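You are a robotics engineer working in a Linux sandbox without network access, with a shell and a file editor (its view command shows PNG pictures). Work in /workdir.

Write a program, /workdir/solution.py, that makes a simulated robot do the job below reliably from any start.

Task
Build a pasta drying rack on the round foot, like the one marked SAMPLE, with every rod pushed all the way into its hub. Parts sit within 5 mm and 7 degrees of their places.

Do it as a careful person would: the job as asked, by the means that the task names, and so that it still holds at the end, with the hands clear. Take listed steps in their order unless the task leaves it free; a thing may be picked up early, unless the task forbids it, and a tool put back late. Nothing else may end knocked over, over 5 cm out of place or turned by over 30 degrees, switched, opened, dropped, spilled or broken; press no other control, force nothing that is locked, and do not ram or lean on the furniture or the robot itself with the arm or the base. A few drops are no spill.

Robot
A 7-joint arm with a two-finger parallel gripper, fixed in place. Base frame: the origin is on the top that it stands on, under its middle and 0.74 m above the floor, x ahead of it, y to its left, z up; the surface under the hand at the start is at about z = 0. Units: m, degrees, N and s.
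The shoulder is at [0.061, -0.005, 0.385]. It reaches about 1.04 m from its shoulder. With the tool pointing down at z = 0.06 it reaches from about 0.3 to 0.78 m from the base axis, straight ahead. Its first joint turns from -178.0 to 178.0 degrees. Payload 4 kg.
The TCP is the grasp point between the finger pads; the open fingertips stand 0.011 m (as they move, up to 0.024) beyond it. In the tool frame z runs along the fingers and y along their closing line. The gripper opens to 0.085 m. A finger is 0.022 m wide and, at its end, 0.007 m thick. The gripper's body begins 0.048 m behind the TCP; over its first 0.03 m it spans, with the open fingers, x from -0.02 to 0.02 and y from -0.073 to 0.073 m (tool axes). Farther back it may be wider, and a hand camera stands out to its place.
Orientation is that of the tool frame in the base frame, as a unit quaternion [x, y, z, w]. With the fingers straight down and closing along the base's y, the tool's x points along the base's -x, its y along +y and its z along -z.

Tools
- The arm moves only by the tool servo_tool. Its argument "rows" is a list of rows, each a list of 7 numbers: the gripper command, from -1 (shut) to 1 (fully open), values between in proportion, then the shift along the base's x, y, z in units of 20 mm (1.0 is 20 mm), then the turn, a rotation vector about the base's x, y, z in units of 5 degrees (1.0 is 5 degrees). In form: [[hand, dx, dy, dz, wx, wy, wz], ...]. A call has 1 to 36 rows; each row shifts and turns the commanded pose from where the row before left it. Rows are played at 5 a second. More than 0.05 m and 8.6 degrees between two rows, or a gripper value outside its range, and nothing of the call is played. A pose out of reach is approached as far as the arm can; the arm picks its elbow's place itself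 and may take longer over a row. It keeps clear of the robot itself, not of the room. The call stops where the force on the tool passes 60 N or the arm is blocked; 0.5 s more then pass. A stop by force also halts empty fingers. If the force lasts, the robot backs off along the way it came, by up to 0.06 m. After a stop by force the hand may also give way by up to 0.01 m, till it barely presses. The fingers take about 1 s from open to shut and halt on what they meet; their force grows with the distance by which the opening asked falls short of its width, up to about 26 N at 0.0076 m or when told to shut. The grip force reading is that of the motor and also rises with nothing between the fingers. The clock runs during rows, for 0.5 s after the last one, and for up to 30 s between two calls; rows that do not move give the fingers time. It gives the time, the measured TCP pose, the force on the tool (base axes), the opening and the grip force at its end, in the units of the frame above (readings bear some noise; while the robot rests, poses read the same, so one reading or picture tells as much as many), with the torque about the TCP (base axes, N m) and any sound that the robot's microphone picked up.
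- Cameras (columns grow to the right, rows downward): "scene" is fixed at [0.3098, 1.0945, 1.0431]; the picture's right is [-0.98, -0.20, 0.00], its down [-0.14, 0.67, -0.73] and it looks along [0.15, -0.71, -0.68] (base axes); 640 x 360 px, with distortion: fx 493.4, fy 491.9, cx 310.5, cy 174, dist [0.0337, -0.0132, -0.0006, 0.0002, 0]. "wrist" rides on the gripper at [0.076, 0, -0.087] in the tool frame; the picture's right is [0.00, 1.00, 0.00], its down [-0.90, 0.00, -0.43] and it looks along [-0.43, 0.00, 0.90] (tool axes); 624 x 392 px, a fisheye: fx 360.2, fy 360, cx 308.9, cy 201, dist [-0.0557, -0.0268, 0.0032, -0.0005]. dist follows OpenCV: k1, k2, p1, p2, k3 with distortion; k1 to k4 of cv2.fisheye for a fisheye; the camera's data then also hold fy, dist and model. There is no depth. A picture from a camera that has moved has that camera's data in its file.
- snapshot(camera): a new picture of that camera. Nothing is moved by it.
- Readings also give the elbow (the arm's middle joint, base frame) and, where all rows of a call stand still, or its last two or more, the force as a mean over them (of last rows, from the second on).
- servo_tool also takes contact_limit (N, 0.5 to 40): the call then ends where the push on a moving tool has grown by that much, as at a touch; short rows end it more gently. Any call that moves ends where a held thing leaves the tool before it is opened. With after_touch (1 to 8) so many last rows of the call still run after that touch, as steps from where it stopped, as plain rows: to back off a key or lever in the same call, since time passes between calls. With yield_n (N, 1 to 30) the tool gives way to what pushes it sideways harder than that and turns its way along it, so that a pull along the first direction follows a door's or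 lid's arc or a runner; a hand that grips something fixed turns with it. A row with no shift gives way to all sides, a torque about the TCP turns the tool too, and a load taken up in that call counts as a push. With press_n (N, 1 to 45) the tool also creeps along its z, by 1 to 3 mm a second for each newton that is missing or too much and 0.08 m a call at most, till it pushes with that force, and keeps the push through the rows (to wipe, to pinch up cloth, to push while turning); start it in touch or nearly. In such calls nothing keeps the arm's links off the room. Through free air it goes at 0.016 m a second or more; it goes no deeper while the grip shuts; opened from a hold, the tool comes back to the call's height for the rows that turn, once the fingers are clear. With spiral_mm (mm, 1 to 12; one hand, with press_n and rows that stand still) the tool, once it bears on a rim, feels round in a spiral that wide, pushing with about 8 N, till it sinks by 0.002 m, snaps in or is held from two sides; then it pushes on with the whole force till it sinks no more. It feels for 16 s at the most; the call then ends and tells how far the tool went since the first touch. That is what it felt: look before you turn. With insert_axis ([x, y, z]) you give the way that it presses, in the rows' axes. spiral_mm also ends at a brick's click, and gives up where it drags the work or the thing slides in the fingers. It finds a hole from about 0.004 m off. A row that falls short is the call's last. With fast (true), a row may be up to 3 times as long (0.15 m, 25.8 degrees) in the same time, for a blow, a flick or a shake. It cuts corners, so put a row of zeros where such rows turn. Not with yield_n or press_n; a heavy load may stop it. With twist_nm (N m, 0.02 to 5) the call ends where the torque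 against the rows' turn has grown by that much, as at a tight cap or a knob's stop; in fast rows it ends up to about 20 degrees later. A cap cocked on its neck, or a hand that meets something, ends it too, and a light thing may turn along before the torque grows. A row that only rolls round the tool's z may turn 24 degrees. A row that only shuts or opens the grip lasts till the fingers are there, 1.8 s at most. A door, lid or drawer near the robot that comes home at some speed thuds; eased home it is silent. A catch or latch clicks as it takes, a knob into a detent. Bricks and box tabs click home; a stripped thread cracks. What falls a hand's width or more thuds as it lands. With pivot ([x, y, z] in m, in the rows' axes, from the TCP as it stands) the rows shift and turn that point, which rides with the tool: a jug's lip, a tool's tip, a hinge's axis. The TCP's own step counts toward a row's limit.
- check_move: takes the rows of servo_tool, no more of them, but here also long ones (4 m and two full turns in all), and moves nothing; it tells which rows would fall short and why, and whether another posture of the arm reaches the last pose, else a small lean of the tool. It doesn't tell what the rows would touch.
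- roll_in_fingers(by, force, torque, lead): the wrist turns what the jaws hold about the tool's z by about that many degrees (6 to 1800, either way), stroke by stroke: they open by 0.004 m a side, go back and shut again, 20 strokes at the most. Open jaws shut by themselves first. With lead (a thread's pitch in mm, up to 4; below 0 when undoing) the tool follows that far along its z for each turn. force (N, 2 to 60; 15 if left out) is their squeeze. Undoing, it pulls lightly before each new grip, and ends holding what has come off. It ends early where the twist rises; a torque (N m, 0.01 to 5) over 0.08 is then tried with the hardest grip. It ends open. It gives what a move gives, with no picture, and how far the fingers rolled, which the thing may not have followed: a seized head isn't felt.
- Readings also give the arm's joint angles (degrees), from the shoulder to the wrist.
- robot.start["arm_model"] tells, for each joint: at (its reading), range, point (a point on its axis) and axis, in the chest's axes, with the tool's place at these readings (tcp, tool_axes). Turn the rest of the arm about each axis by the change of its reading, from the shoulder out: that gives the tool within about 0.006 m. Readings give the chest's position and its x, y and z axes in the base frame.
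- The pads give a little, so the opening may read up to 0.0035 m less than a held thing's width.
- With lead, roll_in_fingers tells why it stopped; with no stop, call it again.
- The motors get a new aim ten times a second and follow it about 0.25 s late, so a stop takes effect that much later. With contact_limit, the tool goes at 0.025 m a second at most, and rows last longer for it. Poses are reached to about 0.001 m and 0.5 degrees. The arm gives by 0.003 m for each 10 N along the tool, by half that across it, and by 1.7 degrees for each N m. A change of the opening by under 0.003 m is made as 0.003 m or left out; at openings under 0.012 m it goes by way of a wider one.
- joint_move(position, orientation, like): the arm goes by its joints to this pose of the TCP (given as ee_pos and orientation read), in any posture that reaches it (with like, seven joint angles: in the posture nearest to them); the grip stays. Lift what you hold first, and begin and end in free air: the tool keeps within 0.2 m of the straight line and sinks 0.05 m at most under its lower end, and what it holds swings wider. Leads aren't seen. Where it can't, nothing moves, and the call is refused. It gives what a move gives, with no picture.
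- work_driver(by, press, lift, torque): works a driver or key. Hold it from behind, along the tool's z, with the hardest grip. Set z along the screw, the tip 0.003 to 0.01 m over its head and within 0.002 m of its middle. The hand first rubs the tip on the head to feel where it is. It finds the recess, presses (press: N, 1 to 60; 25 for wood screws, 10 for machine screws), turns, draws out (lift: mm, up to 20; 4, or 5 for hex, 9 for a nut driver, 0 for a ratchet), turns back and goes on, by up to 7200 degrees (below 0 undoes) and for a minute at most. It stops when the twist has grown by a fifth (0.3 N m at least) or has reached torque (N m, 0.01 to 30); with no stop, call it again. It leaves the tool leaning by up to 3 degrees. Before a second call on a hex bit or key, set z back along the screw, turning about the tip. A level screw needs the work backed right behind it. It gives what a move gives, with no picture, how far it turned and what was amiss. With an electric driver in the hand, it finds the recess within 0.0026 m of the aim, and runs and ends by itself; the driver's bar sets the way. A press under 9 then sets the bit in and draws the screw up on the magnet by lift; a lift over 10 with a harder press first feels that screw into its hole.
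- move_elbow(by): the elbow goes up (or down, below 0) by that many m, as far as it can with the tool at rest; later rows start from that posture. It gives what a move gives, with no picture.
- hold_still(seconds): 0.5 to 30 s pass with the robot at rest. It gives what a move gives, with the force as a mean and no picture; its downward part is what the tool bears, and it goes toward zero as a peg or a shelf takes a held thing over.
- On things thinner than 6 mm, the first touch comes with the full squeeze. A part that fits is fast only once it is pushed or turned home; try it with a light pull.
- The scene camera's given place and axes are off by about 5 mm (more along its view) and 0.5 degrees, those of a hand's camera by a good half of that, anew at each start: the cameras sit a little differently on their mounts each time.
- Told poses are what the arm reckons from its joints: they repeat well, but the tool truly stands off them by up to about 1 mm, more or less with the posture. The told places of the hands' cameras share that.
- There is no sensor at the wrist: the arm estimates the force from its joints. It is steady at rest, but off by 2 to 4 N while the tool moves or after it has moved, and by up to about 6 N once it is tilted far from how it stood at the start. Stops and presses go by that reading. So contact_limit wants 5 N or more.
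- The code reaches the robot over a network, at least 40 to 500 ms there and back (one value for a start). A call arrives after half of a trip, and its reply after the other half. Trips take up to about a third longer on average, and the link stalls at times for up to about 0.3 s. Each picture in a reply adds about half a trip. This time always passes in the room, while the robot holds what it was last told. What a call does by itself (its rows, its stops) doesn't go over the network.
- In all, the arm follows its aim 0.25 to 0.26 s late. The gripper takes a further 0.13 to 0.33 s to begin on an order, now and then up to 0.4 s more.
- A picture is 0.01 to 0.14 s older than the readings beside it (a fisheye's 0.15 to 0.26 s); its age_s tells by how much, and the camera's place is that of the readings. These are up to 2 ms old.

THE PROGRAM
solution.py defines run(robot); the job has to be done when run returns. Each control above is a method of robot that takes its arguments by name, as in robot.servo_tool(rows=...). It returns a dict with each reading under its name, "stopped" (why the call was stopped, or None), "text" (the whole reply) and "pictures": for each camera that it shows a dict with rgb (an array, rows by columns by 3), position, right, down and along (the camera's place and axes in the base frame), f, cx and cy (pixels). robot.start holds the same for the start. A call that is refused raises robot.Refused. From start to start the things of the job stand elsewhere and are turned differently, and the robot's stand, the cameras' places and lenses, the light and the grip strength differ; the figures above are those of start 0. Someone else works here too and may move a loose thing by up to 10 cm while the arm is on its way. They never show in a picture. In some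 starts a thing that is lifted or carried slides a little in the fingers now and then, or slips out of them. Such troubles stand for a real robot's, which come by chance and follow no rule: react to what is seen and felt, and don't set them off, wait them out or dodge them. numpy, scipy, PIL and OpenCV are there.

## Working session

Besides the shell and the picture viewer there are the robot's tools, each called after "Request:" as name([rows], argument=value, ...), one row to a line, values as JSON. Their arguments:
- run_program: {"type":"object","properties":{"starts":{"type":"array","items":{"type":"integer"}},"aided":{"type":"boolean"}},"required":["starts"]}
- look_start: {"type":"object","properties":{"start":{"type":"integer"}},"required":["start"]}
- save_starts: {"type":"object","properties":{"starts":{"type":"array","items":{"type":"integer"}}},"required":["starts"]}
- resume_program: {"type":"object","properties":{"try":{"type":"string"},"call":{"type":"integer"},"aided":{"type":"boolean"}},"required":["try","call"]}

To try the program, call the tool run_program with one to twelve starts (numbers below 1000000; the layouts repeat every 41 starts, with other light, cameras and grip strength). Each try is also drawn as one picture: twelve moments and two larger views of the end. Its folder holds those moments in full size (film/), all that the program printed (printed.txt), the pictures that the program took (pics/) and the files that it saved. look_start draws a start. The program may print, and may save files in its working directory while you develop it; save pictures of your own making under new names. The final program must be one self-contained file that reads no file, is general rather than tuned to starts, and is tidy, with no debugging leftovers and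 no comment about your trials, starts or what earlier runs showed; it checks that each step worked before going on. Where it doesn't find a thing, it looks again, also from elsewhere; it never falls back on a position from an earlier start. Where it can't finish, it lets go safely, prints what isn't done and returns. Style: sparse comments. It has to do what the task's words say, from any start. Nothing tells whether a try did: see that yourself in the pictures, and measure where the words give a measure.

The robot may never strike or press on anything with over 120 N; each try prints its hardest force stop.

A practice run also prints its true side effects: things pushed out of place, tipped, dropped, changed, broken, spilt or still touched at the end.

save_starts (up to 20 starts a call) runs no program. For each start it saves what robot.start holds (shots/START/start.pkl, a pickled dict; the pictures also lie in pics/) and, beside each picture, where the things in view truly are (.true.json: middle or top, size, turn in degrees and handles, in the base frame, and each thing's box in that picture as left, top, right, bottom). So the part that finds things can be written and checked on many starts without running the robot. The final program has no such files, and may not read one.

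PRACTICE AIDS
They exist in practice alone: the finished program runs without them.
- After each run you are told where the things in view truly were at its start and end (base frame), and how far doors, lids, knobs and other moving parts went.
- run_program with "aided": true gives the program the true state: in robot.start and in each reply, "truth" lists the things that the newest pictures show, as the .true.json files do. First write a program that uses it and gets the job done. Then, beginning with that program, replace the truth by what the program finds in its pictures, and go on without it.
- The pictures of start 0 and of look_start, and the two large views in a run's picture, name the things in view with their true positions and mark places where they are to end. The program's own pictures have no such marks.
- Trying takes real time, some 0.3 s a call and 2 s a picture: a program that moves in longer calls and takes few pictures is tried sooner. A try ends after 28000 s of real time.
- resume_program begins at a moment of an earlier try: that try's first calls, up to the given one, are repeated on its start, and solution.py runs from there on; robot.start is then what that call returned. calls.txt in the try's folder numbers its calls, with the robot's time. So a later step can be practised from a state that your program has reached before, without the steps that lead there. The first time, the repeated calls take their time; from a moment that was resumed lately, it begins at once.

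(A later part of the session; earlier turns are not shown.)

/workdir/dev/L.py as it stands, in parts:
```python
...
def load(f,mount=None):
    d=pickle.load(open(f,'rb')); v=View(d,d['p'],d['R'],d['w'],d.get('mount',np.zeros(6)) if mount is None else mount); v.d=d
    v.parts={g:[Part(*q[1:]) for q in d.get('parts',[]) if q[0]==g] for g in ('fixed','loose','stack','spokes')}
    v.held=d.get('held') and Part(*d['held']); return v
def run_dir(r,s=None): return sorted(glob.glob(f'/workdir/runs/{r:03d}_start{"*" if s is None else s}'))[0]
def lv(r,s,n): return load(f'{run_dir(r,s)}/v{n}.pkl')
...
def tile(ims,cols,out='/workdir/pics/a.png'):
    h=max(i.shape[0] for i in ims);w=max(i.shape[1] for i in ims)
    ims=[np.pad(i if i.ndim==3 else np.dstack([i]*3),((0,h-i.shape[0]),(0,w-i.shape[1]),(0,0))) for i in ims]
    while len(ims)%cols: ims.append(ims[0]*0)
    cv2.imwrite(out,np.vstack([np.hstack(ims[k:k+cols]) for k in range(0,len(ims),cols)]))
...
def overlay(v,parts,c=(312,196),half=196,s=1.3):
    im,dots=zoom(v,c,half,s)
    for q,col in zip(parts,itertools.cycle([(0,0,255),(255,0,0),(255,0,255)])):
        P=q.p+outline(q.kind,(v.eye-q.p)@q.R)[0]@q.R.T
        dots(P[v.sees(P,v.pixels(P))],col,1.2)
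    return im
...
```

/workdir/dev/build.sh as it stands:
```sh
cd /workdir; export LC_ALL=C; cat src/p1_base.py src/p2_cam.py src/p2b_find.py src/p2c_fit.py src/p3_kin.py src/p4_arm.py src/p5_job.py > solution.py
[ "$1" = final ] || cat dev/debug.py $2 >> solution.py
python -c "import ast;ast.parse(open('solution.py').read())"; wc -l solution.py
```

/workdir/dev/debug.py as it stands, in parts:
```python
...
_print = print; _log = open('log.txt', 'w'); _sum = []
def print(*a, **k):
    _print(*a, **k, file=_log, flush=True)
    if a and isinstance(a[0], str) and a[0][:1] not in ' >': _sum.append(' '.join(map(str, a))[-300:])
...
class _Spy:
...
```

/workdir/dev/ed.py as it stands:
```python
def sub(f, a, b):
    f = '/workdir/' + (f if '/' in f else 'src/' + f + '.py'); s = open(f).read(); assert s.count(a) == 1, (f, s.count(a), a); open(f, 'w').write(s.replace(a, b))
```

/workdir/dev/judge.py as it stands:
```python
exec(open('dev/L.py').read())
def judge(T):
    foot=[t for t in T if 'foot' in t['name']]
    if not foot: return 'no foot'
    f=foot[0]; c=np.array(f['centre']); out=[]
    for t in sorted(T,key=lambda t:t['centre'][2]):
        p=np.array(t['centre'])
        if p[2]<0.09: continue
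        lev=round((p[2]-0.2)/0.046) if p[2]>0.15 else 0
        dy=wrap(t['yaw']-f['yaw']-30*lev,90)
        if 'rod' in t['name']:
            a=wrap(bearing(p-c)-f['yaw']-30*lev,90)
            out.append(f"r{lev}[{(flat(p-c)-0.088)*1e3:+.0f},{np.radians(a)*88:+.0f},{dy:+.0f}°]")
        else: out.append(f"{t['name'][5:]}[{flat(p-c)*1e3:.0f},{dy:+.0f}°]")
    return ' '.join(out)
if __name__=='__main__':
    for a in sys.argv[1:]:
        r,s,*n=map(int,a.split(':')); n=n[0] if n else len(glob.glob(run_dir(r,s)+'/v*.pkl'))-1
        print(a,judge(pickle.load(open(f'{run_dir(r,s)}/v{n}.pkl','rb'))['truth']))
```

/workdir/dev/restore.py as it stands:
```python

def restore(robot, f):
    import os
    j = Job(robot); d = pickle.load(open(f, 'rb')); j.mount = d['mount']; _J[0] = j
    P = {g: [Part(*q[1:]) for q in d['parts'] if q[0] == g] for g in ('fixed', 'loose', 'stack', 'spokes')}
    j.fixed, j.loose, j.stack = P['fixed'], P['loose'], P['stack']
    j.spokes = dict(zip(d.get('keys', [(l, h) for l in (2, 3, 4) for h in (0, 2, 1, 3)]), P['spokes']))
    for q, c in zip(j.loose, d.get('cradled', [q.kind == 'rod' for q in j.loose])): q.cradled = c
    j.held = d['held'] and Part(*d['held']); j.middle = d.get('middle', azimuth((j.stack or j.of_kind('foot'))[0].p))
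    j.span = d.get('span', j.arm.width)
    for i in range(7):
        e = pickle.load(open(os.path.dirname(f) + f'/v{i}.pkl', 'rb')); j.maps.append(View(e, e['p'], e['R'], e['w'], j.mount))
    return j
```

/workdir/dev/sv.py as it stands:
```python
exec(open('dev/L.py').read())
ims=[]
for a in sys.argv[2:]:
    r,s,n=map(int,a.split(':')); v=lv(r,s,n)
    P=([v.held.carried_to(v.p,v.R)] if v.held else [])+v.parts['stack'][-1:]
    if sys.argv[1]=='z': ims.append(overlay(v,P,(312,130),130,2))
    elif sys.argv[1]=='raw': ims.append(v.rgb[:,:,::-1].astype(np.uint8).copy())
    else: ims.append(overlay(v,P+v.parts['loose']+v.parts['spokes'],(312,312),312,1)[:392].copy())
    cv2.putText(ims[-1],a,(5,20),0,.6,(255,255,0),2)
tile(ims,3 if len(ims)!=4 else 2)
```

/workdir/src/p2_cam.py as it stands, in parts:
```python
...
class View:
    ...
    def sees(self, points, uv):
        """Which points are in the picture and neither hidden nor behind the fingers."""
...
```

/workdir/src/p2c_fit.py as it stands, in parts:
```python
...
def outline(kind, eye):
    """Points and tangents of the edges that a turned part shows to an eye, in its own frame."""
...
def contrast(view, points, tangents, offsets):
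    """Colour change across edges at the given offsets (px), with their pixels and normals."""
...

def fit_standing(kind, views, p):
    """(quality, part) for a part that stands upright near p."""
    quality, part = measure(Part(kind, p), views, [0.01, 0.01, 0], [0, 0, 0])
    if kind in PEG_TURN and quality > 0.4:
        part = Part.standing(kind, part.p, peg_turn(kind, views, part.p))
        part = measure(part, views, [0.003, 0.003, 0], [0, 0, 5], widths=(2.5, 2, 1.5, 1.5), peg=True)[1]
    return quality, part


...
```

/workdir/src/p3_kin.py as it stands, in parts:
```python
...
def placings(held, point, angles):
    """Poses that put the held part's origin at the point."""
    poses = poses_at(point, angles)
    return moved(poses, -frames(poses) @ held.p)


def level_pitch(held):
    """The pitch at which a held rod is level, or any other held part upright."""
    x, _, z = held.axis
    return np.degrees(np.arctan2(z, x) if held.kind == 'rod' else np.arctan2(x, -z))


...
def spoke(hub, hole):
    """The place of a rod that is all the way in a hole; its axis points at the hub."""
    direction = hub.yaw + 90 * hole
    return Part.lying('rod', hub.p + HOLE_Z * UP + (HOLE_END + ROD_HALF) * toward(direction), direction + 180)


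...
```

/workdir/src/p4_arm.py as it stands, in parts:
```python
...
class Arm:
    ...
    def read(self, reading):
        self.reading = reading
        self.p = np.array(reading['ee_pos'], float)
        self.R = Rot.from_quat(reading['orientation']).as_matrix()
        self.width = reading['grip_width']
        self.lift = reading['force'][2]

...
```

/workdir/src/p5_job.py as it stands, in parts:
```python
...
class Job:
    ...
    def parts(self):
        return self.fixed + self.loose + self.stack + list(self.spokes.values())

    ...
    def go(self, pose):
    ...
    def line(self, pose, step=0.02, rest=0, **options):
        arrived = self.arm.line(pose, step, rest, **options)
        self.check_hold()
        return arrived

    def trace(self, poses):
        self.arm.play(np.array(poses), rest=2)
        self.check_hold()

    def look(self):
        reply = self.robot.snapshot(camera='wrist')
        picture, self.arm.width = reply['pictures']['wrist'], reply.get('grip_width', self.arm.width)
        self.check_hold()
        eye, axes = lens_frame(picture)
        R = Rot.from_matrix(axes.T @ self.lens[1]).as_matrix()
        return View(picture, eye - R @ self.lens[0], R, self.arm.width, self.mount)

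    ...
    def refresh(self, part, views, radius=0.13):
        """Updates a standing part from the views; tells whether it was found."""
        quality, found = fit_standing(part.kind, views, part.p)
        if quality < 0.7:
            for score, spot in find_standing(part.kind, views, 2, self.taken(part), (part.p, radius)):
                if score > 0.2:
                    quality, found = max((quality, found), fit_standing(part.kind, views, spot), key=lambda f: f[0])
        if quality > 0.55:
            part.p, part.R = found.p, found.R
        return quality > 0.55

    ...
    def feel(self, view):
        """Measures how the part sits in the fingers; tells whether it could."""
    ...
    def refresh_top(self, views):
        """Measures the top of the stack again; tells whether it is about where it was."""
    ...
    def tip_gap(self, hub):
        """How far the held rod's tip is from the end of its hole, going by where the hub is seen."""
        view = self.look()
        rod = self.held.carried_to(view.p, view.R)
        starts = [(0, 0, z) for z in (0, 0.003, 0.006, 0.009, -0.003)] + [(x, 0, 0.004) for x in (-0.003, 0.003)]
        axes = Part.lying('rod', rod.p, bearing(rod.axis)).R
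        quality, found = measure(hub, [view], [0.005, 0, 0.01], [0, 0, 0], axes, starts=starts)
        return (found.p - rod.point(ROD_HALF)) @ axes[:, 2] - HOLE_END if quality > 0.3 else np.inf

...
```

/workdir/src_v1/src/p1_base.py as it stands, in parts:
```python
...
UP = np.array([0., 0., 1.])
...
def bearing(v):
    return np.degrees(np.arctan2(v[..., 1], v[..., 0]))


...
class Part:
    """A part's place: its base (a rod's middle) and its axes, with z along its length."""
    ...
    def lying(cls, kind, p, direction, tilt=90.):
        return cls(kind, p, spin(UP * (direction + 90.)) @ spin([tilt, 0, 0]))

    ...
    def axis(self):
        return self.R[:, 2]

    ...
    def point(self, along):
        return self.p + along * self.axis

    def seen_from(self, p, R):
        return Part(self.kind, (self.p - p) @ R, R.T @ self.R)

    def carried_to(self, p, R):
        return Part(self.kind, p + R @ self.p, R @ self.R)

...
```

```bash
cd /workdir; python dev/judge.py 28:0 28:3 28:39; for s in 0 3 18 39; do grep -h tip_gap runs/028_start$s/log.txt | awk '{printf "%.1f ", $NF*1000}'; echo " elbow $(grep -c elbow runs/028_start$s/log.txt) trueup $(grep -c true_up runs/028_start$s/log.txt)"; done; grep -n -B12 -A60 "hub slipped" runs/028_start18/log.txt | cut -c1-190
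```

```text
28:0 post[1,+0°] r0[+1,-0,+0°] r0[+0,-1,+0°] r0[-0,+0,-1°] r0[+0,-1,+0°] hub[1,-1°] r1[+1,+0,+1°] r1[+1,-2,+0°] r1[+1,+0,+1°] r1[+0,+1,+2°] hub[1,-1°] r2[+0,-1,+1°] r2[+1,+1,+1°] r2[+0,+0,+0°] hub[1,-1°]
28:3 post[1,+0°] r0[-0,-2,+0°] r0[+2,-1,-1°] r0[-0,-0,-1°] r0[+1,+1,-1°] hub[1,+0°] r1[-2,-2,+0°] r1[+0,-1,+1°] r1[-1,+1,-1°] r1[+2,-0,+0°] hub[1,+0°] r2[+2,-0,+0°] r2[+0,+1,+0°] r2[+1,-1,+1°] hub[2,+0°]
28:39 post[1,+0°] r0[-0,-3,-1°] r0[+1,-1,+0°] r0[-0,+3,-2°] r0[-0,-0,-1°] hub[1,+0°] r1[-0,-2,+0°] r1[+1,-2,-2°] r1[-1,-3,-2°] r1[+0,-1,-1°] hub[1,-1°] r2[+1,+1,+1°] r2[-1,-1,+0°] r2[-1,+2,+2°] hub[1,-1°]
18.9 13.2 0.4 12.8 0.3 13.0 0.3 12.3 6.3 2.2 19.3 13.4 0.3 12.9 0.6 12.4 1.3 15.3 0.2 13.0 0.5 13.6 0.7 12.6 0.4 13.4 2.0 1.9 14.2 2.1 2.0 13.4 1.8 12.7 0.1  elbow 20 trueup 9
13.1 0.2 13.0 0.1 11.3 0.5 13.1 7.7 0.2 13.0 0.3 13.2 0.3 12.3 0.2 12.9 0.4 14.5 0.2 13.7 0.4 18.3 14.0 0.3 13.6 0.0 0.6  elbow 9 trueup 9
13.1 0.4 13.6 0.2 13.1 0.3 12.8 0.3 13.4 0.2 13.0 0.3 12.1 0.1 12.9 0.0 0.1  elbow 14 trueup 0
13.1 0.2 13.9 2.7 2.8 14.3 3.2 3.0 19.2 13.3 2.8 3.0 14.2 3.7 3.3 14.1 0.4 13.3 0.2 12.5 0.3 13.4 0.2 13.5 0.6 13.1 0.3 12.9 0.4 13.0 0.4 12.4 0.2 13.6 0.3 13.1 0.6  elbow 9 trueup 9
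213-    fit_spoke rod[411.5 357.3 249.5]y162.0 [v81] -> [0.9583,rod[411.4 356.9 246.3]y161.8] (array([-0.95,  0.31,  0.05]), np.float64(-0.0))
214-> add_part hub t=584
215-      m [v82] q0.92 hub[ 59.3 417.4  -0. ]y-0.0 d[-0.2 -0.2 -0. ] tilt 0.0
216-    play True None miss [-0.6 -0.1 -0.2] pose [101.7   0.    0. ] F [0.7, 1.7, 0.1] 
217-  pick hub[ 59.3 417.5  -0. ]y71.7 f -> None w=0.016 pose=[  0.059   0.417   0.072 101.678   0.      0.   ] q=[86.3, 46.7, -4.8, 112.4, 8.7, 21.2, 4.0] hub[-0.2  0.  71.9]y30.1 ax[ 0.002
218-      m [v83] q0.98 hub[ 59.  417.3  75.6]y71.7 ax[-0.005  0.004  1.   ] d[0.2 0.4 0.3] tilt 0.2
219-      m [v83] q0.98 hub[ 59.  417.3  75.3]y71.7 ax[-0.004  0.003  1.   ] d[ 0.2  0.4 -0. ] tilt 0.1
220-  feel v83 -> True hub[ 0.1  0.2 71.9]y30.1 ax[ 0.004 -0.007 -1.   ] lp=0.2
221-      m [v84] q0.99 hub[362.3 346.  305.6]y102.0 d[ 0.7 -1.1 -5.8] tilt 1.4
222-  feel v84 -> True hub[-1.2  0.  77.6]y30.1 ax[ 0.028 -0.007 -1.   ] lp=1.6
223-      m [v84] q1.00 hub[327.7 384.7 220.5]y72.0 d[-0.2  0.2  0. ] tilt 0.0
224-    play False stopped in row 4: the held thing left the tool; th miss [-0.9  0.5 -0.2] pose [132.    1.6   0. ] F [0.8, -0.8, -0.2] [44.9, 23.4, -13.6, 81.9, 3.9, 74.7, 73.5]
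225:Setback: the hub slipped out of the fingers.
226-> recover t=611
227-> check_rack t=614
228-      m [v86,v87] q0.58 hub[327.8 383.8 220.5]y72.0 d[ 0.1 -0.8 -0. ] tilt 0.0
229-    fit_spoke rod[393.4 442.4 203.5]y-138.0 [v86,v87] -> [1.0000,rod[393.6 442.8 200.3]y-137.9] (array([-0.74, -0.67,  0.05]), np.float64(0.5))
230-    fit_spoke rod[262.7 324.5 203.5]y42.0 [v86,v87] -> [1.0000,rod[261.8 326.3 200.3]y40.6] (array([0.76, 0.65, 0.05]), np.float64(-0.5))
231-    fit_spoke rod[269.1 448.8 203.5]y-48.0 [v86,v87] -> [0.8571,rod[269.5 449.5 200.3]y-48.5] (array([ 0.66, -0.75,  0.05]), np.float64(0.2))
232-    fit_spoke rod[387.  318.1 203.5]y132.0 [v86,v87] -> [1.0000,rod[384.4 317.1 200.7]y130.0] (array([-0.64,  0.77,  0.04]), np.float64(-1.0))
233-    fit_spoke rod[355.  467.5 249.5]y-108.0 [v86,v87] -> [0.7660,rod[354.7 467.2 246.3]y-107.8] (array([-0.31, -0.95,  0.05]), np.float64(-0.4))
234-    fit_spoke rod[300.6 300.1 249.5]y72.0 [v86,v87] -> [1.0000,rod[299.8 300.3 246.8]y71.4] (array([0.32, 0.95, 0.04]), np.float64(0.1))
235-    fit_spoke rod[244.1 411.  249.5]y-18.0 [v86,v87] -> [1.0000,rod[244.6 411.8 247.1]y-18.6] (array([ 0.95, -0.32,  0.04]), np.float64(-0.2))
236-    fit_spoke rod[411.5 356.6 249.5]y162.0 [v86,v87] -> [1.0000,rod[411.9 356.3 246.4]y161.8] (array([-0.95,  0.31,  0.04]), np.float64(0.5))
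237-> retrieve hub[326.8 385.5 305.6]y101.7 ax[-0.006 -0.009  1.   ] t=620
238-> seek hub [0.3267 0.3853 0.3286] t=620
239-> identify hub [0.3267 0.3853 0.3286] t=620
240-    fit_fallen hub [v88,v89] [0.3267 0.3853 0.    ] -> [0.1043,hub[229.4 527.4  56.3]y58.9] (array([ 0.45, -0.3 , -0.84]), '')
241-> identify hub [ 0.5637 -0.1375  0.    ] t=664
242-    fit_fallen hub [v97,v98] [ 0.5637 -0.1375  0.    ] -> [0.0000,None] 
243-> identify hub [ 0.4959 -0.1586  0.    ] t=678
244-    play False stopped in row 12: the arm was blocked; the comman miss [ 1.6 -6.8  9.3] pose [60. 30. 20.] F [-0.6, 0.0, 0.9] [-65.9, 63.3, -45.9, 59.3, 11.8, 84.5, 82.4]
245-Setback: the arm did not get where it should.
246-> recover t=686
247-    play False stopped in row 5: the arm was blocked; the command miss [  4.   14.7 -14.9] pose [54.7 28.  16.7] F [-0.1, 0.5, 0.5] [-65.1, 62.8, -45.9, 54.0, 11.2, 90.3, 83.1]
248-> check_rack t=690
249-    elbow 0.027 [-52.7, 36.4, -49.9] [-39.0, 30.3, -18.4] None
250-      m [v100,v101] q0.60 hub[327.8 383.9 220.5]y72.0 d[ 0.  0. -0.] tilt 0.0
251-    fit_spoke rod[393.4 442.4 203.5]y-138.0 [v100,v101] -> [1.0000,rod[393.4 442.7 200.3]y-137.7] (array([-0.74, -0.67,  0.05]), np.float64(0.2))
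252-    fit_spoke rod[262.7 324.5 203.5]y42.0 [v100,v101] -> [1.0000,rod[261.7 325.9 199.9]y40.8] (array([0.76, 0.65, 0.05]), np.float64(-0.2))
253-    fit_spoke rod[269.1 448.8 203.5]y-48.0 [v100,v101] -> [1.0000,rod[269.9 449.  200.3]y-48.4] (array([ 0.66, -0.75,  0.05]), np.float64(-0.4))
254-    fit_spoke rod[387.  318.1 203.5]y132.0 [v100,v101] -> [1.0000,rod[385.1 316.5 200.1]y130.0] (array([-0.64,  0.77,  0.05]), np.float64(-0.1))
255-    fit_spoke rod[355.  467.6 249.5]y-108.0 [v100,v101] -> [1.0000,rod[354.5 467.5 246.2]y-107.7] (array([-0.3 , -0.95,  0.05]), np.float64(-0.2))
256-    fit_spoke rod[300.6 300.2 249.5]y72.0 [v100,v101] -> [1.0000,rod[299.8 299.5 246.2]y71.4] (array([0.32, 0.95, 0.05]), np.float64(0.9))
257-    fit_spoke rod[244.1 411.1 249.5]y-18.0 [v100,v101] -> [1.0000,rod[244.3 411.8 246.6]y-18.5] (array([ 0.95, -0.32,  0.04]), np.float64(0.0))
258-    fit_spoke rod[411.5 356.7 249.5]y162.0 [v100,v101] -> [0.9792,rod[411.7 356.5 246.3]y162.0] (array([-0.95,  0.31,  0.05]), np.float64(0.3))
259-> add_part hub t=706
260-> seek hub t=706
261-> identify hub [0.3938 0.0108 0.    ] t=734
262-    elbow 0.013 [29.5, 26.7, -37.0] [37.5, 24.2, -24.5] None
263-    fit_fallen hub [v109,v110] [0.3938 0.0108 0.    ] -> [0.0250,hub[ 253.5 -108.6   69.6]y15.9] (array([ 0.17, -0.52, -0.83]), '')
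264-> identify hub [-0.2723  0.7349  0.    ] t=752
265-    elbow 0.051 [41.1, 46.0, -56.7] [60.8, 35.3, -13.7] None
266-    elbow 0.018 [81.7, 62.3, -27.3] [89.2, 59.6, -7.4] None
267-    fit_fallen hub [v111,v112] [-0.2723  0.7349  0.    ] -> [0.1764,hub[-228.   812.1   79.7]y-151.2] (array([-0.22,  0.45, -0.86]), '')
268-> identify hub [0.4955 0.3618 0.    ] t=783
269-    elbow 0.015 [59.3, 53.6, 33.1] [54.1, 52.0, 19.6] None
270-    elbow 0.016 [46.1, 53.7, 33.2] [40.3, 51.9, 18.1] None
271-    fit_fallen hub [v113,v114] [0.4955 0.3618 0.    ] -> [0.5000,hub[396.6 397.7  49.5]y-118.5] (array([-0.55,  0.27, -0.79]), '')
272-    fit_fallen hub [v115,v116] [0.3839 0.4038 0.    ] -> [0.4643,hub[398.7 414.7  66.9]y-103.4] (array([-0.56,  0.1 , -0.82]), '')
273-> identify hub [ 0.3273  0.3836 -0.    ] t=820
274-    play False stopped in row 11: the force on the tool passed it miss [17.5  9.8 52.1] pose [-24.9 -10.    0. ] F [-0.7, -0.2, 5.2] [57.1, 27.4, 21.5, 92.0, -23.7, 60.5, -51.8]
275-Setback: the arm did not get where it should.
276-> recover t=838
277-> check_rack t=841
278-      m [v119,v120] q0.37 hub[325.1 383.5 220.5]y72.0 d[-2.7 -0.3  0. ] tilt 0.0
279-      m [v119,v120] q0.24 hub[328.1 385.  220.5]y-0.0 d[ 0.1 -0.5  0. ] tilt 0.0
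280-Setback: the rack was not found again.
281-> recover t=852
282-> check_rack t=855
283-      m [v122,v123] q0.55 hub[328.1 384.8 220.5]y72.0 d[0.4 0.9 0. ] tilt 0.0
284-    fit_spoke rod[393.8 443.3 203.5]y-138.0 [v122,v123] -> [1.0000,rod[396.3 443.  200.3]y-139.5] (array([-0.76, -0.65,  0.05]), np.float64(1.7))
285-    fit_spoke rod[263.  325.4 203.5]y42.0 [v122,v123] -> [1.0000,rod[261.5 320.3 199. ]y44.3] (array([0.71, 0.7 , 0.06]), np.float64(4.6))
```

View /workdir/runs/028_start18/film.png

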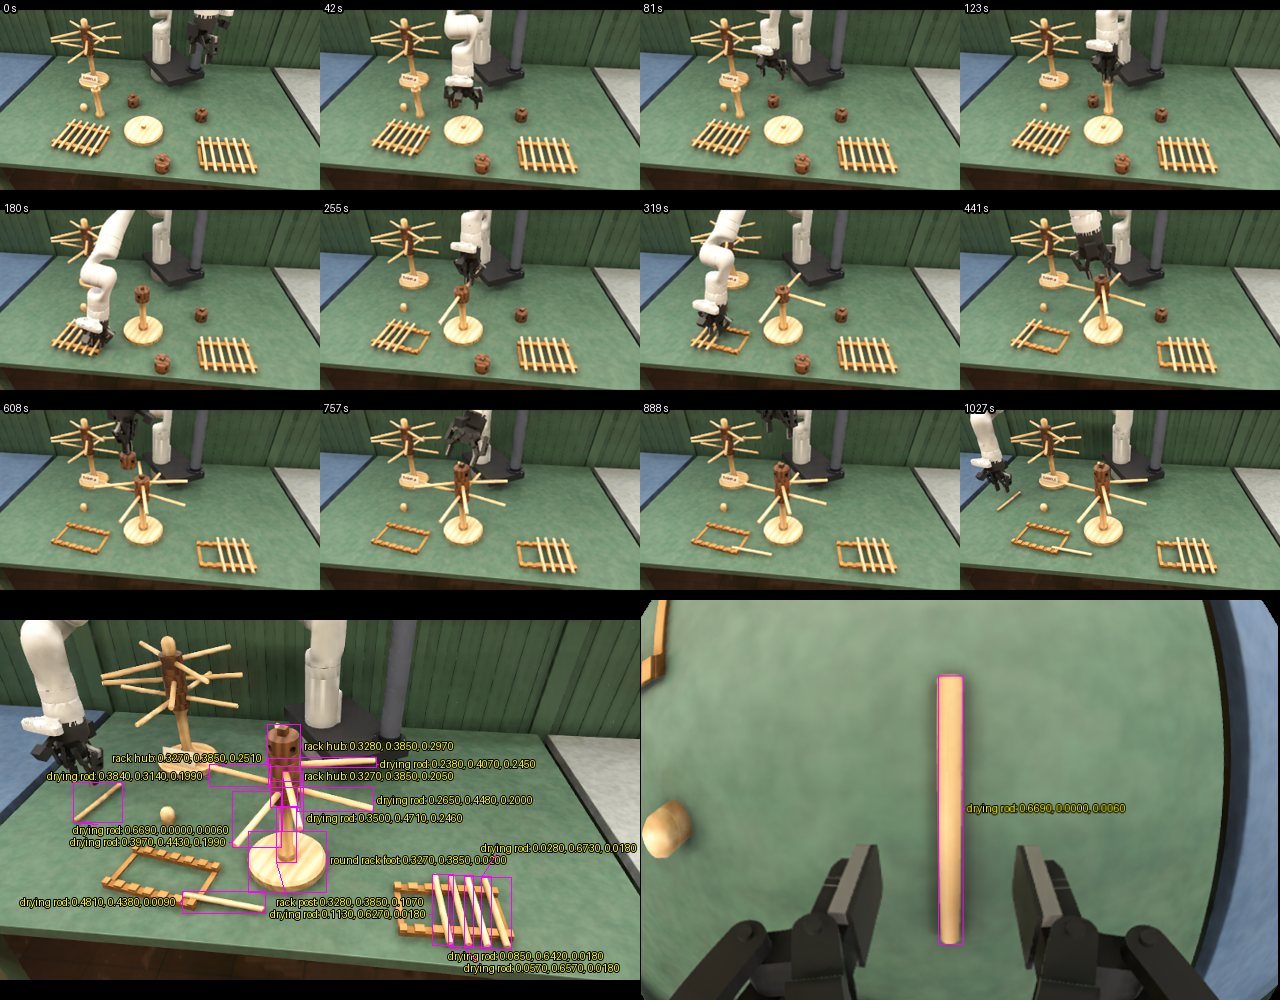

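```bash
cd /workdir && grep -n "add_rod 2 2" runs/028_start39/log.txt | head -1; awk '/add_rod 2 2/{c++} c==1' runs/028_start39/log.txt | head -34 | cut -c1-170; cat > dev/tr.py <<'E'
exec(open('dev/judge.py').read().split("if __name__")[0])
r,s,a,b=map(int,sys.argv[1:5])
for i in range(a,b+1):
    d=pickle.load(open(f'{run_dir(r,s)}/v{i}.pkl','rb'))
    if len(sys.argv)>5: print(i,[(t['name'][-3:],t['centre'],t['yaw'],t['tilt']) for t in d['truth'] if t['centre'][2]>float(sys.argv[5]) or 'foot' in t['name']])
    else: print(i,judge(d['truth']))
E
grep -h -E "true_up|check_rack|m \[v[0-9]+,v" runs/028_start39/log.txt | tail -16 | cut -c1-120
```

```text
102:> add_rod 2 2 t=285
> add_rod 2 2 t=285
      m [v51] q0.94 rod[236.9 449.8  18. ]y49.1 d[-0.8 -0.1 -0. ] tilt 1.1
    play True None miss [-0.6 -0.8  0.1] pose [49.1 -7.5 10. ] F [0.6, 1.6, 0.3] 
  pick rod[236.9 449.8  18. ]y49.1 f -> None w=0.012 pose=[ 0.254  0.465  0.034 49.114 -7.5   10.   ] q=[62.3, 58.8, 3.3, 88.9, -22.1, 40.1, 7.3] rod[-19.    0.   19.4]y0
      m [v52] q0.83 rod[241.8 449.9  93.4]y49.3 d[-0.4 -0.5  0.9] tilt 0.4
      m [v52] q0.83 rod[241.6 449.9  92.6]y49.2 d[-0.6 -0.5  0.1] tilt 0.1
  feel v52 -> True rod[-19.8  -0.1  19.4]y-0.0 ax[ 0.991 -0.    -0.133] lp=-7.6
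      m [v53] q0.79 rod[247.4 141.7 261.9]y21.0 d[0.1 0.1 0.4] tilt 0.1
      m [v53] q0.79 rod[247.4 141.6 261.4]y21.1 d[ 0. -0. -0.] tilt 0.1
  feel v53 -> True rod[-19.8  -0.1  19.5]y-0.0 ax[ 0.991 -0.    -0.134] lp=-7.7
      m [v53] q0.86 hub[309.5 165.8 174.5]y20.8 d[-0.2  0.8 -0. ] tilt 0.0
      m [v54] q0.80 hub[309.7 166.1 174.5]y20.8 d[ 0.2  0.3 -0. ] tilt 0.0
  tip_gap hub[309.5 165.8 174.5]y20.8 -> 0.0139 
      m [v55] q0.97 hub[314.  168.1 174.5]y20.8 d[ 4.5  2.3 -0. ] tilt 0.0
  tip_gap hub[309.5 165.8 174.5]y20.8 -> 0.0027 
      m [v56] q0.97 hub[314.5 167.8 174.5]y20.8 d[ 5.  2. -0.] tilt 0.0
  tip_gap hub[309.5 165.8 174.5]y20.8 -> 0.0028 
> draw_out f t=325
      m [v57] q0.88 rod[247.  142.1 263.1]y21.1 d[-0.3  0.1  1.2] tilt 0.3
      m [v57] q0.83 rod[246.9 141.9 261.7]y21.1 d[-0.4 -0.2 -0.1] tilt 0.4
  feel v57 -> True rod[-20.2  -0.1  19.6]y-0.0 ax[ 0.99  -0.001 -0.141] lp=-8.1
      m [v57] q0.89 hub[309.2 165.5 174.5]y20.8 d[-0.3 -0.3 -0. ] tilt 0.0
      m [v58] q0.90 hub[309.8 166.4 174.5]y20.8 d[ 0.6  0.9 -0. ] tilt 0.0
  tip_gap hub[309.2 165.5 174.5]y20.8 -> 0.0143 
      m [v59] q1.00 hub[313.9 167.1 174.5]y20.8 d[4.8 1.6 0. ] tilt 0.0
  tip_gap hub[309.2 165.5 174.5]y20.8 -> 0.0032 
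      m [v60] q0.96 hub[314.5 166.9 174.5]y20.8 d[5.4 1.4 0. ] tilt 0.0
  tip_gap hub[309.2 165.5 174.5]y20.8 -> 0.0030 
> draw_out f t=349
      m [v61] q0.77 rod[247.9 141.7 262. ]y21.1 d[0.3 0.2 1. ] tilt 0.6
      m [v61] q0.77 rod[247.5 141.4 260.9]y21.0 d[-0.1 -0.1 -0.1] tilt 0.4
  feel v61 -> True rod[-20.3  -0.1  19.7]y-0.1 ax[ 0.989 -0.001 -0.147] lp=-8.5
      m [v61] q0.88 hub[309.4 165.4 174.5]y20.8 d[ 0.2 -0.  -0. ] tilt 0.0
      m [v62] q1.00 hub[314.2 169.2 174.5]y20.8 d[ 4.8  3.8 -0. ] tilt 0.0
      m [v135,v136] q0.79 hub[309.7 166.2 266.5]y80.7 d[-0.1  0.2 -0. ] tilt 0.0
> check_rack t=1067
      m [v161,v162] q1.00 knob[309.8 166.8 312.5]y110.7 d[ 0.9 -0.8 -0. ] tilt 0.0
> true_up [2,2] t=1076
> true_up [2,1] t=1076
> true_up [2,3] t=1089
> true_up [3,0] t=1103
> true_up [3,2] t=1117
> true_up [3,3] t=1134
> true_up [4,0] t=1151
> check_rack t=1166
      m [v163,v164] q1.00 knob[309.9 166.6 312.5]y110.7 d[ 0.1 -0.1 -0. ] tilt 0.0
> true_up [2,2] t=1173
> true_up [3,2] t=1173
> check_rack t=1185
      m [v165,v166] q0.98 knob[310.  166.8 312.5]y110.7 d[ 0.   0.2 -0. ] tilt 0.0
```

```bash
cd /workdir && python dev/tr.py 28 39 53 61 0.15; python dev/tr.py 28 39 161 165 | sed -n '1p;3p;5p'; python dev/sv.py z 28:39:53 28:39:55 28:39:57 28:39:59; grep -B3 -A3 "no free way" runs/028_start0/log.txt | cut -c1-200; grep -B1 "tip_gap.*inf" runs/028_start*/log.txt | cut -c1-150
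```

```text
53 [('oot', [0.31, 0.166, 0.02], 21.0, 0), ('hub', [0.31, 0.166, 0.205], 111.0, 0), ('rod', [0.393, 0.196, 0.2], -70.0, 93), ('rod', [0.25, 0.142, 0.261], 111.0, 90)]
54 [('oot', [0.31, 0.166, 0.02], 21.0, 0), ('hub', [0.31, 0.166, 0.205], 111.0, 0), ('rod', [0.393, 0.195, 0.2], -70.0, 93), ('rod', [0.217, 0.131, 0.203], 111.0, 90)]
55 [('oot', [0.31, 0.166, 0.02], 21.0, 0), ('hub', [0.315, 0.168, 0.205], 111.0, 2), ('rod', [0.397, 0.197, 0.198], -70.0, 94), ('rod', [0.232, 0.137, 0.205], 111.0, 89)]
56 [('oot', [0.31, 0.166, 0.02], 21.0, 0), ('hub', [0.315, 0.168, 0.205], 111.0, 2), ('rod', [0.398, 0.197, 0.198], -70.0, 94), ('rod', [0.232, 0.137, 0.204], 111.0, 90)]
57 [('oot', [0.31, 0.166, 0.02], 21.0, 0), ('hub', [0.31, 0.166, 0.205], 111.0, 0), ('rod', [0.393, 0.196, 0.2], -70.0, 93), ('rod', [0.25, 0.143, 0.261], 111.0, 92)]
58 [('oot', [0.31, 0.166, 0.02], 21.0, 0), ('hub', [0.31, 0.166, 0.205], 111.0, 1), ('rod', [0.393, 0.195, 0.199], -70.0, 94), ('rod', [0.217, 0.131, 0.203], 111.0, 91)]
59 [('oot', [0.31, 0.166, 0.02], 21.0, 0), ('hub', [0.314, 0.167, 0.205], 111.0, 1), ('rod', [0.397, 0.198, 0.198], -69.0, 94), ('rod', [0.232, 0.136, 0.206], 111.0, 88)]
60 [('oot', [0.31, 0.166, 0.02], 21.0, 0), ('hub', [0.315, 0.167, 0.205], 111.0, 2), ('rod', [0.398, 0.197, 0.198], -70.0, 94), ('rod', [0.232, 0.136, 0.206], 111.0, 89)]
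61 [('oot', [0.31, 0.166, 0.02], 21.0, 0), ('hub', [0.31, 0.166, 0.205], 111.0, 0), ('rod', [0.394, 0.196, 0.2], -70.0, 93), ('rod', [0.251, 0.142, 0.26], 111.0, 91)]
161 post[1,+0°] r0[+1,-4,-2°] r0[+2,-1,+0°] r0[-0,+3,-2°] r0[+0,-2,-3°] hub[1,+0°] r1[-0,-2,+0°] r1[+1,-4,-3°] r1[-1,-4,-3°] r1[-0,-2,-2°] hub[1,-1°] r2[+1,+1,+0°] r2[-1,-1,+0°] r2[-1,+2,+2°] hub[1,-1°]
163 post[1,+0°] r0[-0,-3,-1°] r0[+1,-1,+0°] r0[-0,+3,-2°] r0[-0,-0,-1°] hub[1,+0°] r1[-0,-2,+0°] r1[+1,-2,-2°] r1[-1,-3,-2°] r1[+0,-1,-1°] hub[1,-1°] r2[+1,+1,+1°] r2[-1,-1,+0°] r2[-1,+2,+2°] hub[1,-1°]
165 post[1,+0°] r0[-0,-3,-1°] r0[+1,-1,+0°] r0[-0,+3,-2°] r0[-0,-0,-1°] hub[1,+0°] r1[-0,-2,+0°] r1[+1,-2,-2°] r1[-1,-3,-2°] r1[+0,-1,-1°] hub[1,-1°] r2[+1,+1,+1°] r2[-1,-1,+0°] r2[-1,+2,+2°] hub[1,-1°]
      m [v35] q1.00 knob[975.9 -75.7  71.5]y175.3 ax[-0.016  0.003  1.   ] d[-0.1 -0.1  0.3] tilt 1.0
      m [v35] q0.95 knob[976.1 -75.7  71.2]y175.3 d[ 0.1 -0.1  0. ] tilt 0.1
  feel v35 -> True knob[14.  -0.1 27. ]y-0.0 ax[-0.705 -0.002 -0.709] lp=-44.9
Setback: found no free way for the arm.
> recover t=198
    elbow 0.017 [41.5, 67.0, -23.2] [47.3, 64.9, -12.3] None
      m [v37] q0.95 knob[159.1 494.7  60.7]y-11.6 ax[ 0.025 -0.003  1.   ] d[-0.4  0.2  0.3] tilt 1.3
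runs/028_start18/log.txt-      m [v79] q0.30 hub[320.1 387.4 220.5]y72.0 d[-8.3  3.  -0. ] tilt 0.0
runs/028_start18/log.txt:  tip_gap hub[328.4 384.4 220.5]y72.0 -> inf 
--
runs/028_start3/log.txt-      m [v121] q0.28 hub[423.2 -26.5 266.5]y68.0 d[-8.8  2.5  0. ] tilt 0.0
runs/028_start3/log.txt:  tip_gap hub[432.  -29.  266.5]y68.0 -> inf 
```

View /workdir/pics/a.png

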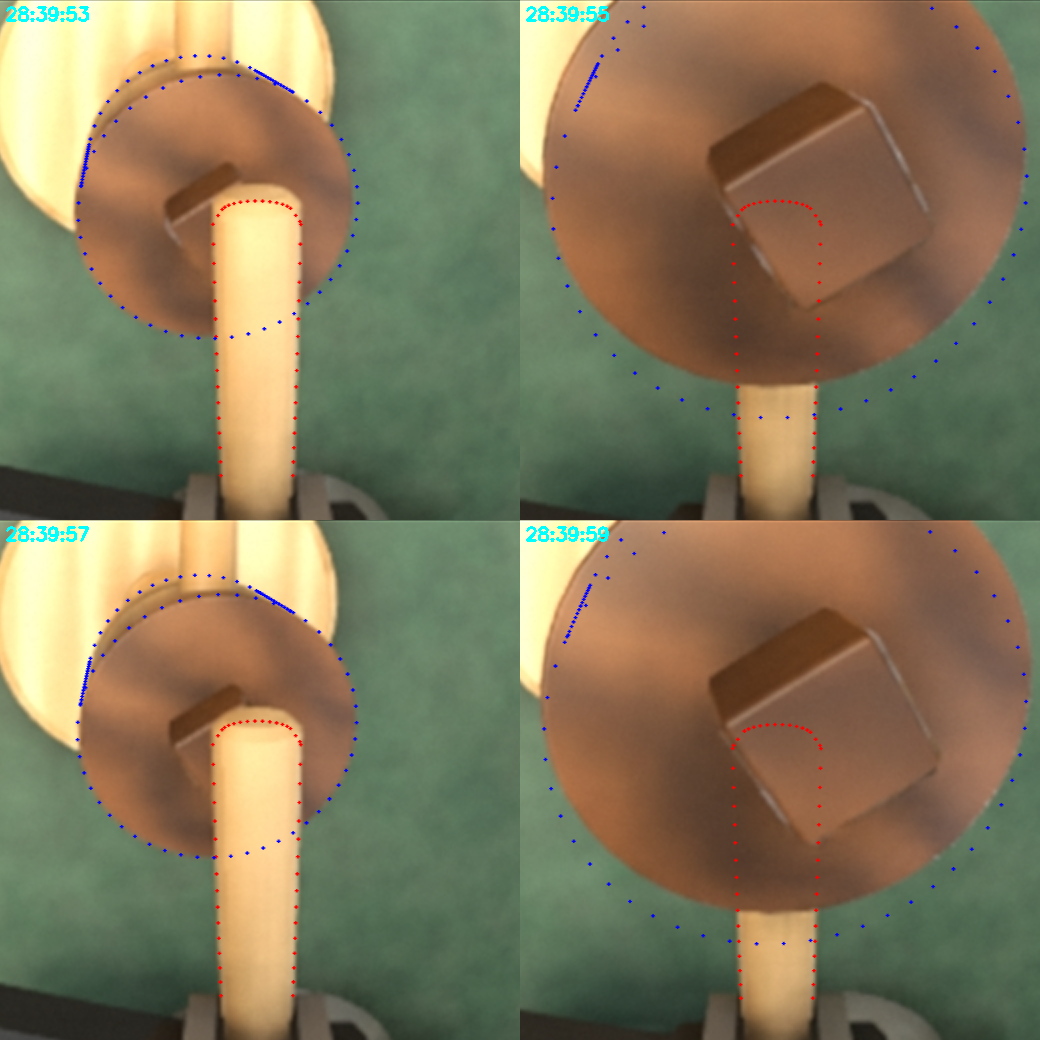

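```bash
cd /workdir && python - <<'E'
exec(open('dev/ed.py').read())
sub('p2c_fit', '''def fit_standing(kind, views, p):''', '''def find_ends(rod, views, reach=0.012):
    """The rod, slid along itself to where its ends fit the edges best."""
    shifts = np.arange(-reach, reach, 0.0002)
    total, count = 0 * shifts, 0 * shifts + 2
    for view in views:
        points, tangents = outline('rod', (view.eye - rod.p) @ rod.R)
        ends = np.abs(tangents[:, 2]) < 0.9
        points = (rod.point(shifts[:, None, None]) + points[ends] @ rod.R.T).reshape(-1, 3)
        edge, uv, _ = contrast(view, points, np.tile(tangents[ends] @ rod.R.T, (len(shifts), 1)), np.zeros(1))
        seen = view.sees(points, uv).reshape(len(shifts), -1)
        total += (np.sqrt(edge).reshape(seen.shape) * seen).sum(1)
        count += seen.sum(1)
    return Part('rod', rod.point(shifts[np.argmax(total / count * (1 - 0.25 * np.abs(shifts) / reach))]), rod.R)


def fit_standing(kind, views, p):''')
E
cat > dev/t30.py <<'E'
exec(open('dev/L.py').read())
import re
class J(Job):
    def __init__(s): pass
for r,s in [(28,39),(28,0),(28,3),(28,18),(24,14),(24,34)]:
    L=open(run_dir(r,s)+'/log.txt').read(); o1=[];o2=[]
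    for n in map(int,re.findall(r'feel v(\d+) -> True rod',L)):
        v=lv(r,s,n); j=J(); j.held=v.held; j.feel(v); rod=j.held.carried_to(v.p,v.R)
        T=[np.array(t['centre']) for t in v.d['truth'] if 'rod' in t['name']]
        if not T: continue
        t=min(T,key=lambda t:np.linalg.norm(t-rod.p))
        if np.linalg.norm(t-rod.p)>.02: continue
        o1.append((n,(rod.p-t)@rod.axis*1e3,(find_ends(rod,[v]).p-t)@rod.axis*1e3))
    for n,x,y,a in re.findall(r'm \[v(\d+)\] q\S+ rod\[ *(\S+) +(\S+) +18. *\]y(\S+)',L):
        v=lv(r,s,int(n)); rod=Part.lying('rod',np.array([float(x),float(y),18])/1e3,float(a))
        t=min([np.array(t['centre']) for t in v.d['truth'] if 'rod' in t['name']],key=lambda t:np.linalg.norm(t-rod.p)); sg=np.sign(rod.axis@v.R[:,0])
        o2.append((int(n),(rod.p-t)@rod.axis*1e3*sg,(find_ends(rod,[v]).p-t)@rod.axis*1e3*sg))
    for o in (o1,o2):
        o=np.array(o); print(r,s,len(o),'old',np.percentile(o[:,1],[0,10,50,90,100]).round(1),'new',np.percentile(o[:,2],[0,10,50,90,100]).round(1),o[np.abs(o[:,2])>1.6,0])
E
python dev/t30.py
```

```text
28 39 29 old [-4.2 -3.3 -0.4  0.3  0.9] new [-1.2 -0.9 -0.4  0.3  0.9] []
28 39 12 old [ -2.3  -1.4  -0.8  -0.3 123.9] new [ -2.3  -2.   -0.8  -0.3 124.1] [ 51. 105. 129.]
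28 0 25 old [-1.6 -1.1  0.1  0.7  1.2] new [-0.6 -0.3  0.2  0.8  1.2] []
28 0 12 old [-43.5  -1.8  -0.1   0.2   0.5] new [-43.5  -1.7  -0.2   0.2   0.5] [ 69.  85. 125.]
28 3 22 old [-1.4 -0.5 -0.1  0.4  0.4] new [-0.6 -0.5 -0.1  0.3  0.4] []
28 3 12 old [ -1.2  -0.9  -0.2   0.3 186.5] new [ -1.2  -0.9  -0.2   0.3 186.5] [109.]
28 18 17 old [-1.2 -0.5  0.1  0.3  0.4] new [-0.8 -0.3  0.1  0.3  0.4] []
28 18 8 old [-0.6 -0.4 -0.1  0.4  0.7] new [-0.6 -0.4 -0.1  0.4  0.7] []
24 14 28 old [-2.2 -0.4  0.2  0.8  0.9] new [-2.  -0.3  0.2  0.8  0.9] [76.]
24 14 12 old [-0.9 -0.8 -0.3  2.9 89.1] new [-0.9 -0.8 -0.3 -0.1 89.1] [126.]
24 34 23 old [-0.7 -0.5 -0.1  0.3  0.4] new [-0.7 -0.5 -0.1  0.3  0.4] []
24 34 12 old [-1.  -1.  -0.4  0.3 52.3] new [-1.  -0.8 -0.4  0.3 52.3] [68.]
```

```bash
cd /workdir && sed 's/find_ends(rod,\[v\])/find_ends(rod,[v],0.025)/g' dev/t30.py > dev/t31.py && python dev/t31.py | sed 's/old.*new//'; python dev/tr.py 28 18 78 80 0.24;  python - <<'E'
exec(open('dev/L.py').read())
tile([overlay(v,[v.held.carried_to(v.p,v.R),v.parts['stack'][-1]],(312,312),312,1)[:392] for v in (lv(28,18,79),lv(28,18,80),lv(28,3,121),lv(28,3,122))],2)
E
```

```text
28 39 29  [-1.2 -0.9 -0.4  0.3  0.9] []
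28 39 12  [ -2.3  -2.   -0.8  -0.3 124.1] [ 51. 105. 129.]
28 0 25  [-0.6 -0.3  0.2  1.  15.7] [53.]
28 0 12  [-43.5  -1.7  -0.2   0.2   0.5] [ 85. 125.]
28 3 22  [-0.6 -0.5 -0.1  0.3  0.4] []
28 3 12  [ -1.2  -0.9  -0.2   0.3 186.5] [109.]
28 18 17  [-0.8 -0.3  0.2  0.4  9.6] [71.]
28 18 8  [-0.6 -0.4 -0.1  0.4  0.7] []
24 14 28  [-2.  -0.3  0.2  0.8  0.9] [76.]
24 14 12  [-0.9 -0.8 -0.4 -0.2 89.1] [126.]
24 34 23  [-0.7 -0.5 -0.1  0.3  0.4] []
24 34 12  [-1.  -0.8 -0.4  0.3 52.1] [68.]
78 [('oot', [0.328, 0.385, 0.02], 42.0, 0), ('rod', [0.424, 0.353, 0.25], -108.0, 90), ('rod', [0.301, 0.301, 0.247], 163.0, 92), ('rod', [0.354, 0.468, 0.246], -18.0, 93), ('rod', [0.244, 0.412, 0.247], 72.0, 92), ('hub', [0.328, 0.384, 0.251], -108.0, 0)]
79 [('oot', [0.328, 0.385, 0.02], 42.0, 0), ('rod', [0.41, 0.358, 0.253], -108.0, 88), ('rod', [0.289, 0.304, 0.247], 162.0, 92), ('rod', [0.343, 0.472, 0.246], -18.0, 93), ('rod', [0.233, 0.415, 0.243], 72.0, 95), ('hub', [0.317, 0.388, 0.251], -108.0, 3)]
80 [('oot', [0.328, 0.385, 0.02], 42.0, 0), ('rod', [0.409, 0.359, 0.251], -108.0, 88), ('rod', [0.298, 0.301, 0.247], 162.0, 92), ('rod', [0.352, 0.469, 0.246], -19.0, 93), ('rod', [0.242, 0.413, 0.246], 72.0, 92), ('hub', [0.325, 0.385, 0.251], -108.0, 1)]
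```

View /workdir/pics/a.png

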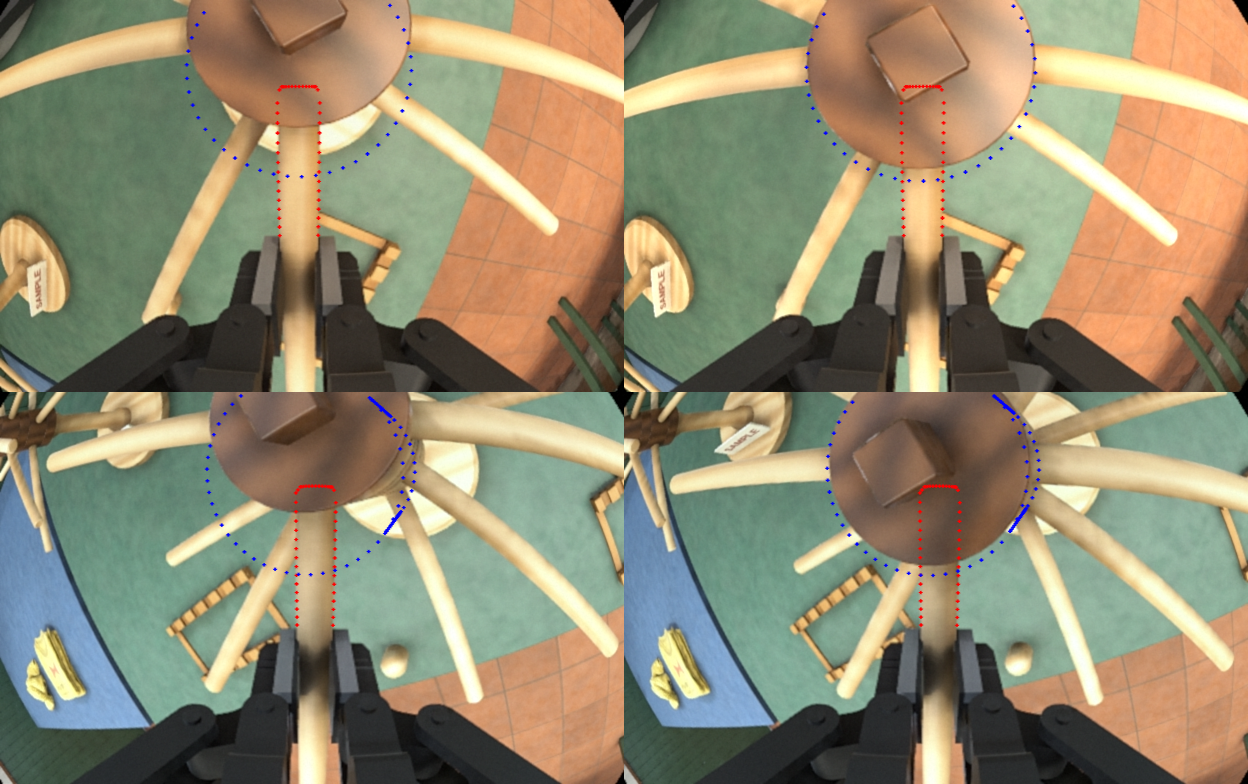

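```bash
cd /workdir && python - <<'E'
exec(open('dev/ed.py').read())
sub('p5_job', """        if quality > 0.55:
            self.held = found.seen_from(view.p, view.R)""", """        if quality > 0.55:
            self.held = (find_ends(found, [view]) if end else found).seen_from(view.p, view.R)""")
sub('p5_job', """        starts = [(0, 0, z) for z in (0, 0.003, 0.006, 0.009, -0.003)] + [(x, 0, 0.004) for x in (-0.003, 0.003)]""",
"""        starts = [(0, 0, z) for z in (0, 0.003, 0.006, 0.009, 0.012, -0.003)] + [(x, 0, 0.004) for x in (-0.003, 0.003)]""")
import pickle
for f in ('028_start3/v119','028_start18/v77','028_start18/v84','028_start18/v85'): d=pickle.load(open(f'runs/{f}.pkl','rb')); print(f,d['call'],d['keys'][-1],d['p'])
E
cat > dev/x.py <<'E'
exec(open('/workdir/dev/restore.py').read())
def run(robot):
  try:
    F = [('028_start3/v119', 3), ('028_start18/v77', 3), ('024_start18/v57', 2)]
    f, hole = min(F, key=lambda f: np.linalg.norm(pickle.load(open(f'/workdir/runs/{f[0]}.pkl', 'rb'))['p'] - robot.start['ee_pos']))
    j = restore(_Spy(robot), f'/workdir/runs/{f}.pkl'); a = j.arm; hub = j.stack[-1]; roll = round(a.pose[5])
    def pose_at(out, up=0., side=0., pitch=0., yaw=0.):
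        rod = spoke(hub, hole)
        return placings(Part('rod', j.held.point(0.07)), rod.point(0.07 - out / 1e3) + up / 1e3 * UP + side / 1e3 * rod.R[:, 0], [[bearing(rod.axis) + yaw, level_pitch(j.held) + pitch, roll]])[0]
    for mean, amp, dip in ((0.4, 1.4, 1), (0.6, 1.4, 0), (0.4, 1.4, 2), (0.3, 1.8, 1), (0.3, 1., 1), (-0.2, 1, 1)):
        out = []
        j.go(pose_at(-22, 58)); v = j.look(); j.feel(v); j.refresh_top([v])
        j.line(pose_at(34, 48)); j.line(pose_at(28, -3), 0.015, rest=2)
        j.trace([pose_at(o, u) for o, u in [(24, -3), (20, -3), (17, -3), (15, -3)] + [(15, u) for u in np.arange(-2.5, 3.1, .5)] + [(14, 1.5), (13, 0)]])
        out.append('in %.1f' % (j.tip_gap(hub) * 1e3))
        for rep in range(3):
            outs = np.r_[np.linspace(13, -2, 13), np.full(4, -2)]
            j.trace([pose_at(o, mean + amp * np.sin(np.pi / 4 * k), 0, -dip) for k, o in enumerate(outs)])
            g = j.tip_gap(hub); out.append(f'{g * 1e3:.1f}')
            j.trace([pose_at(o, np.sin(np.pi / 4 * k)) for k, o in enumerate(np.r_[np.linspace(-2, 13, 9), [13] * 8])])
        j.line(pose_at(40), 0.003); j.line(pose_at(40, 48))
        print(f'mean {mean} amp {amp} dip {dip}', *out, round(level_pitch(j.held), 1))
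  except Exception: print(traceback.format_exc()[-900:])
  _print('\n'.join(_sum))
E
bash dev/build.sh dbg dev/x.py
```

```text
028_start3/v119 449 (4, 1) [ 0.47826743 -0.04397717  0.36774814]
028_start18/v77 290 (3, 1) [0.37524544 0.36821759 0.32058413]
028_start18/v84 315 (3, 3) [0.36164988 0.34671219 0.38328602]
028_start18/v85 318 (3, 3) [0.32751931 0.38402476 0.38322746]
1792 solution.py
```

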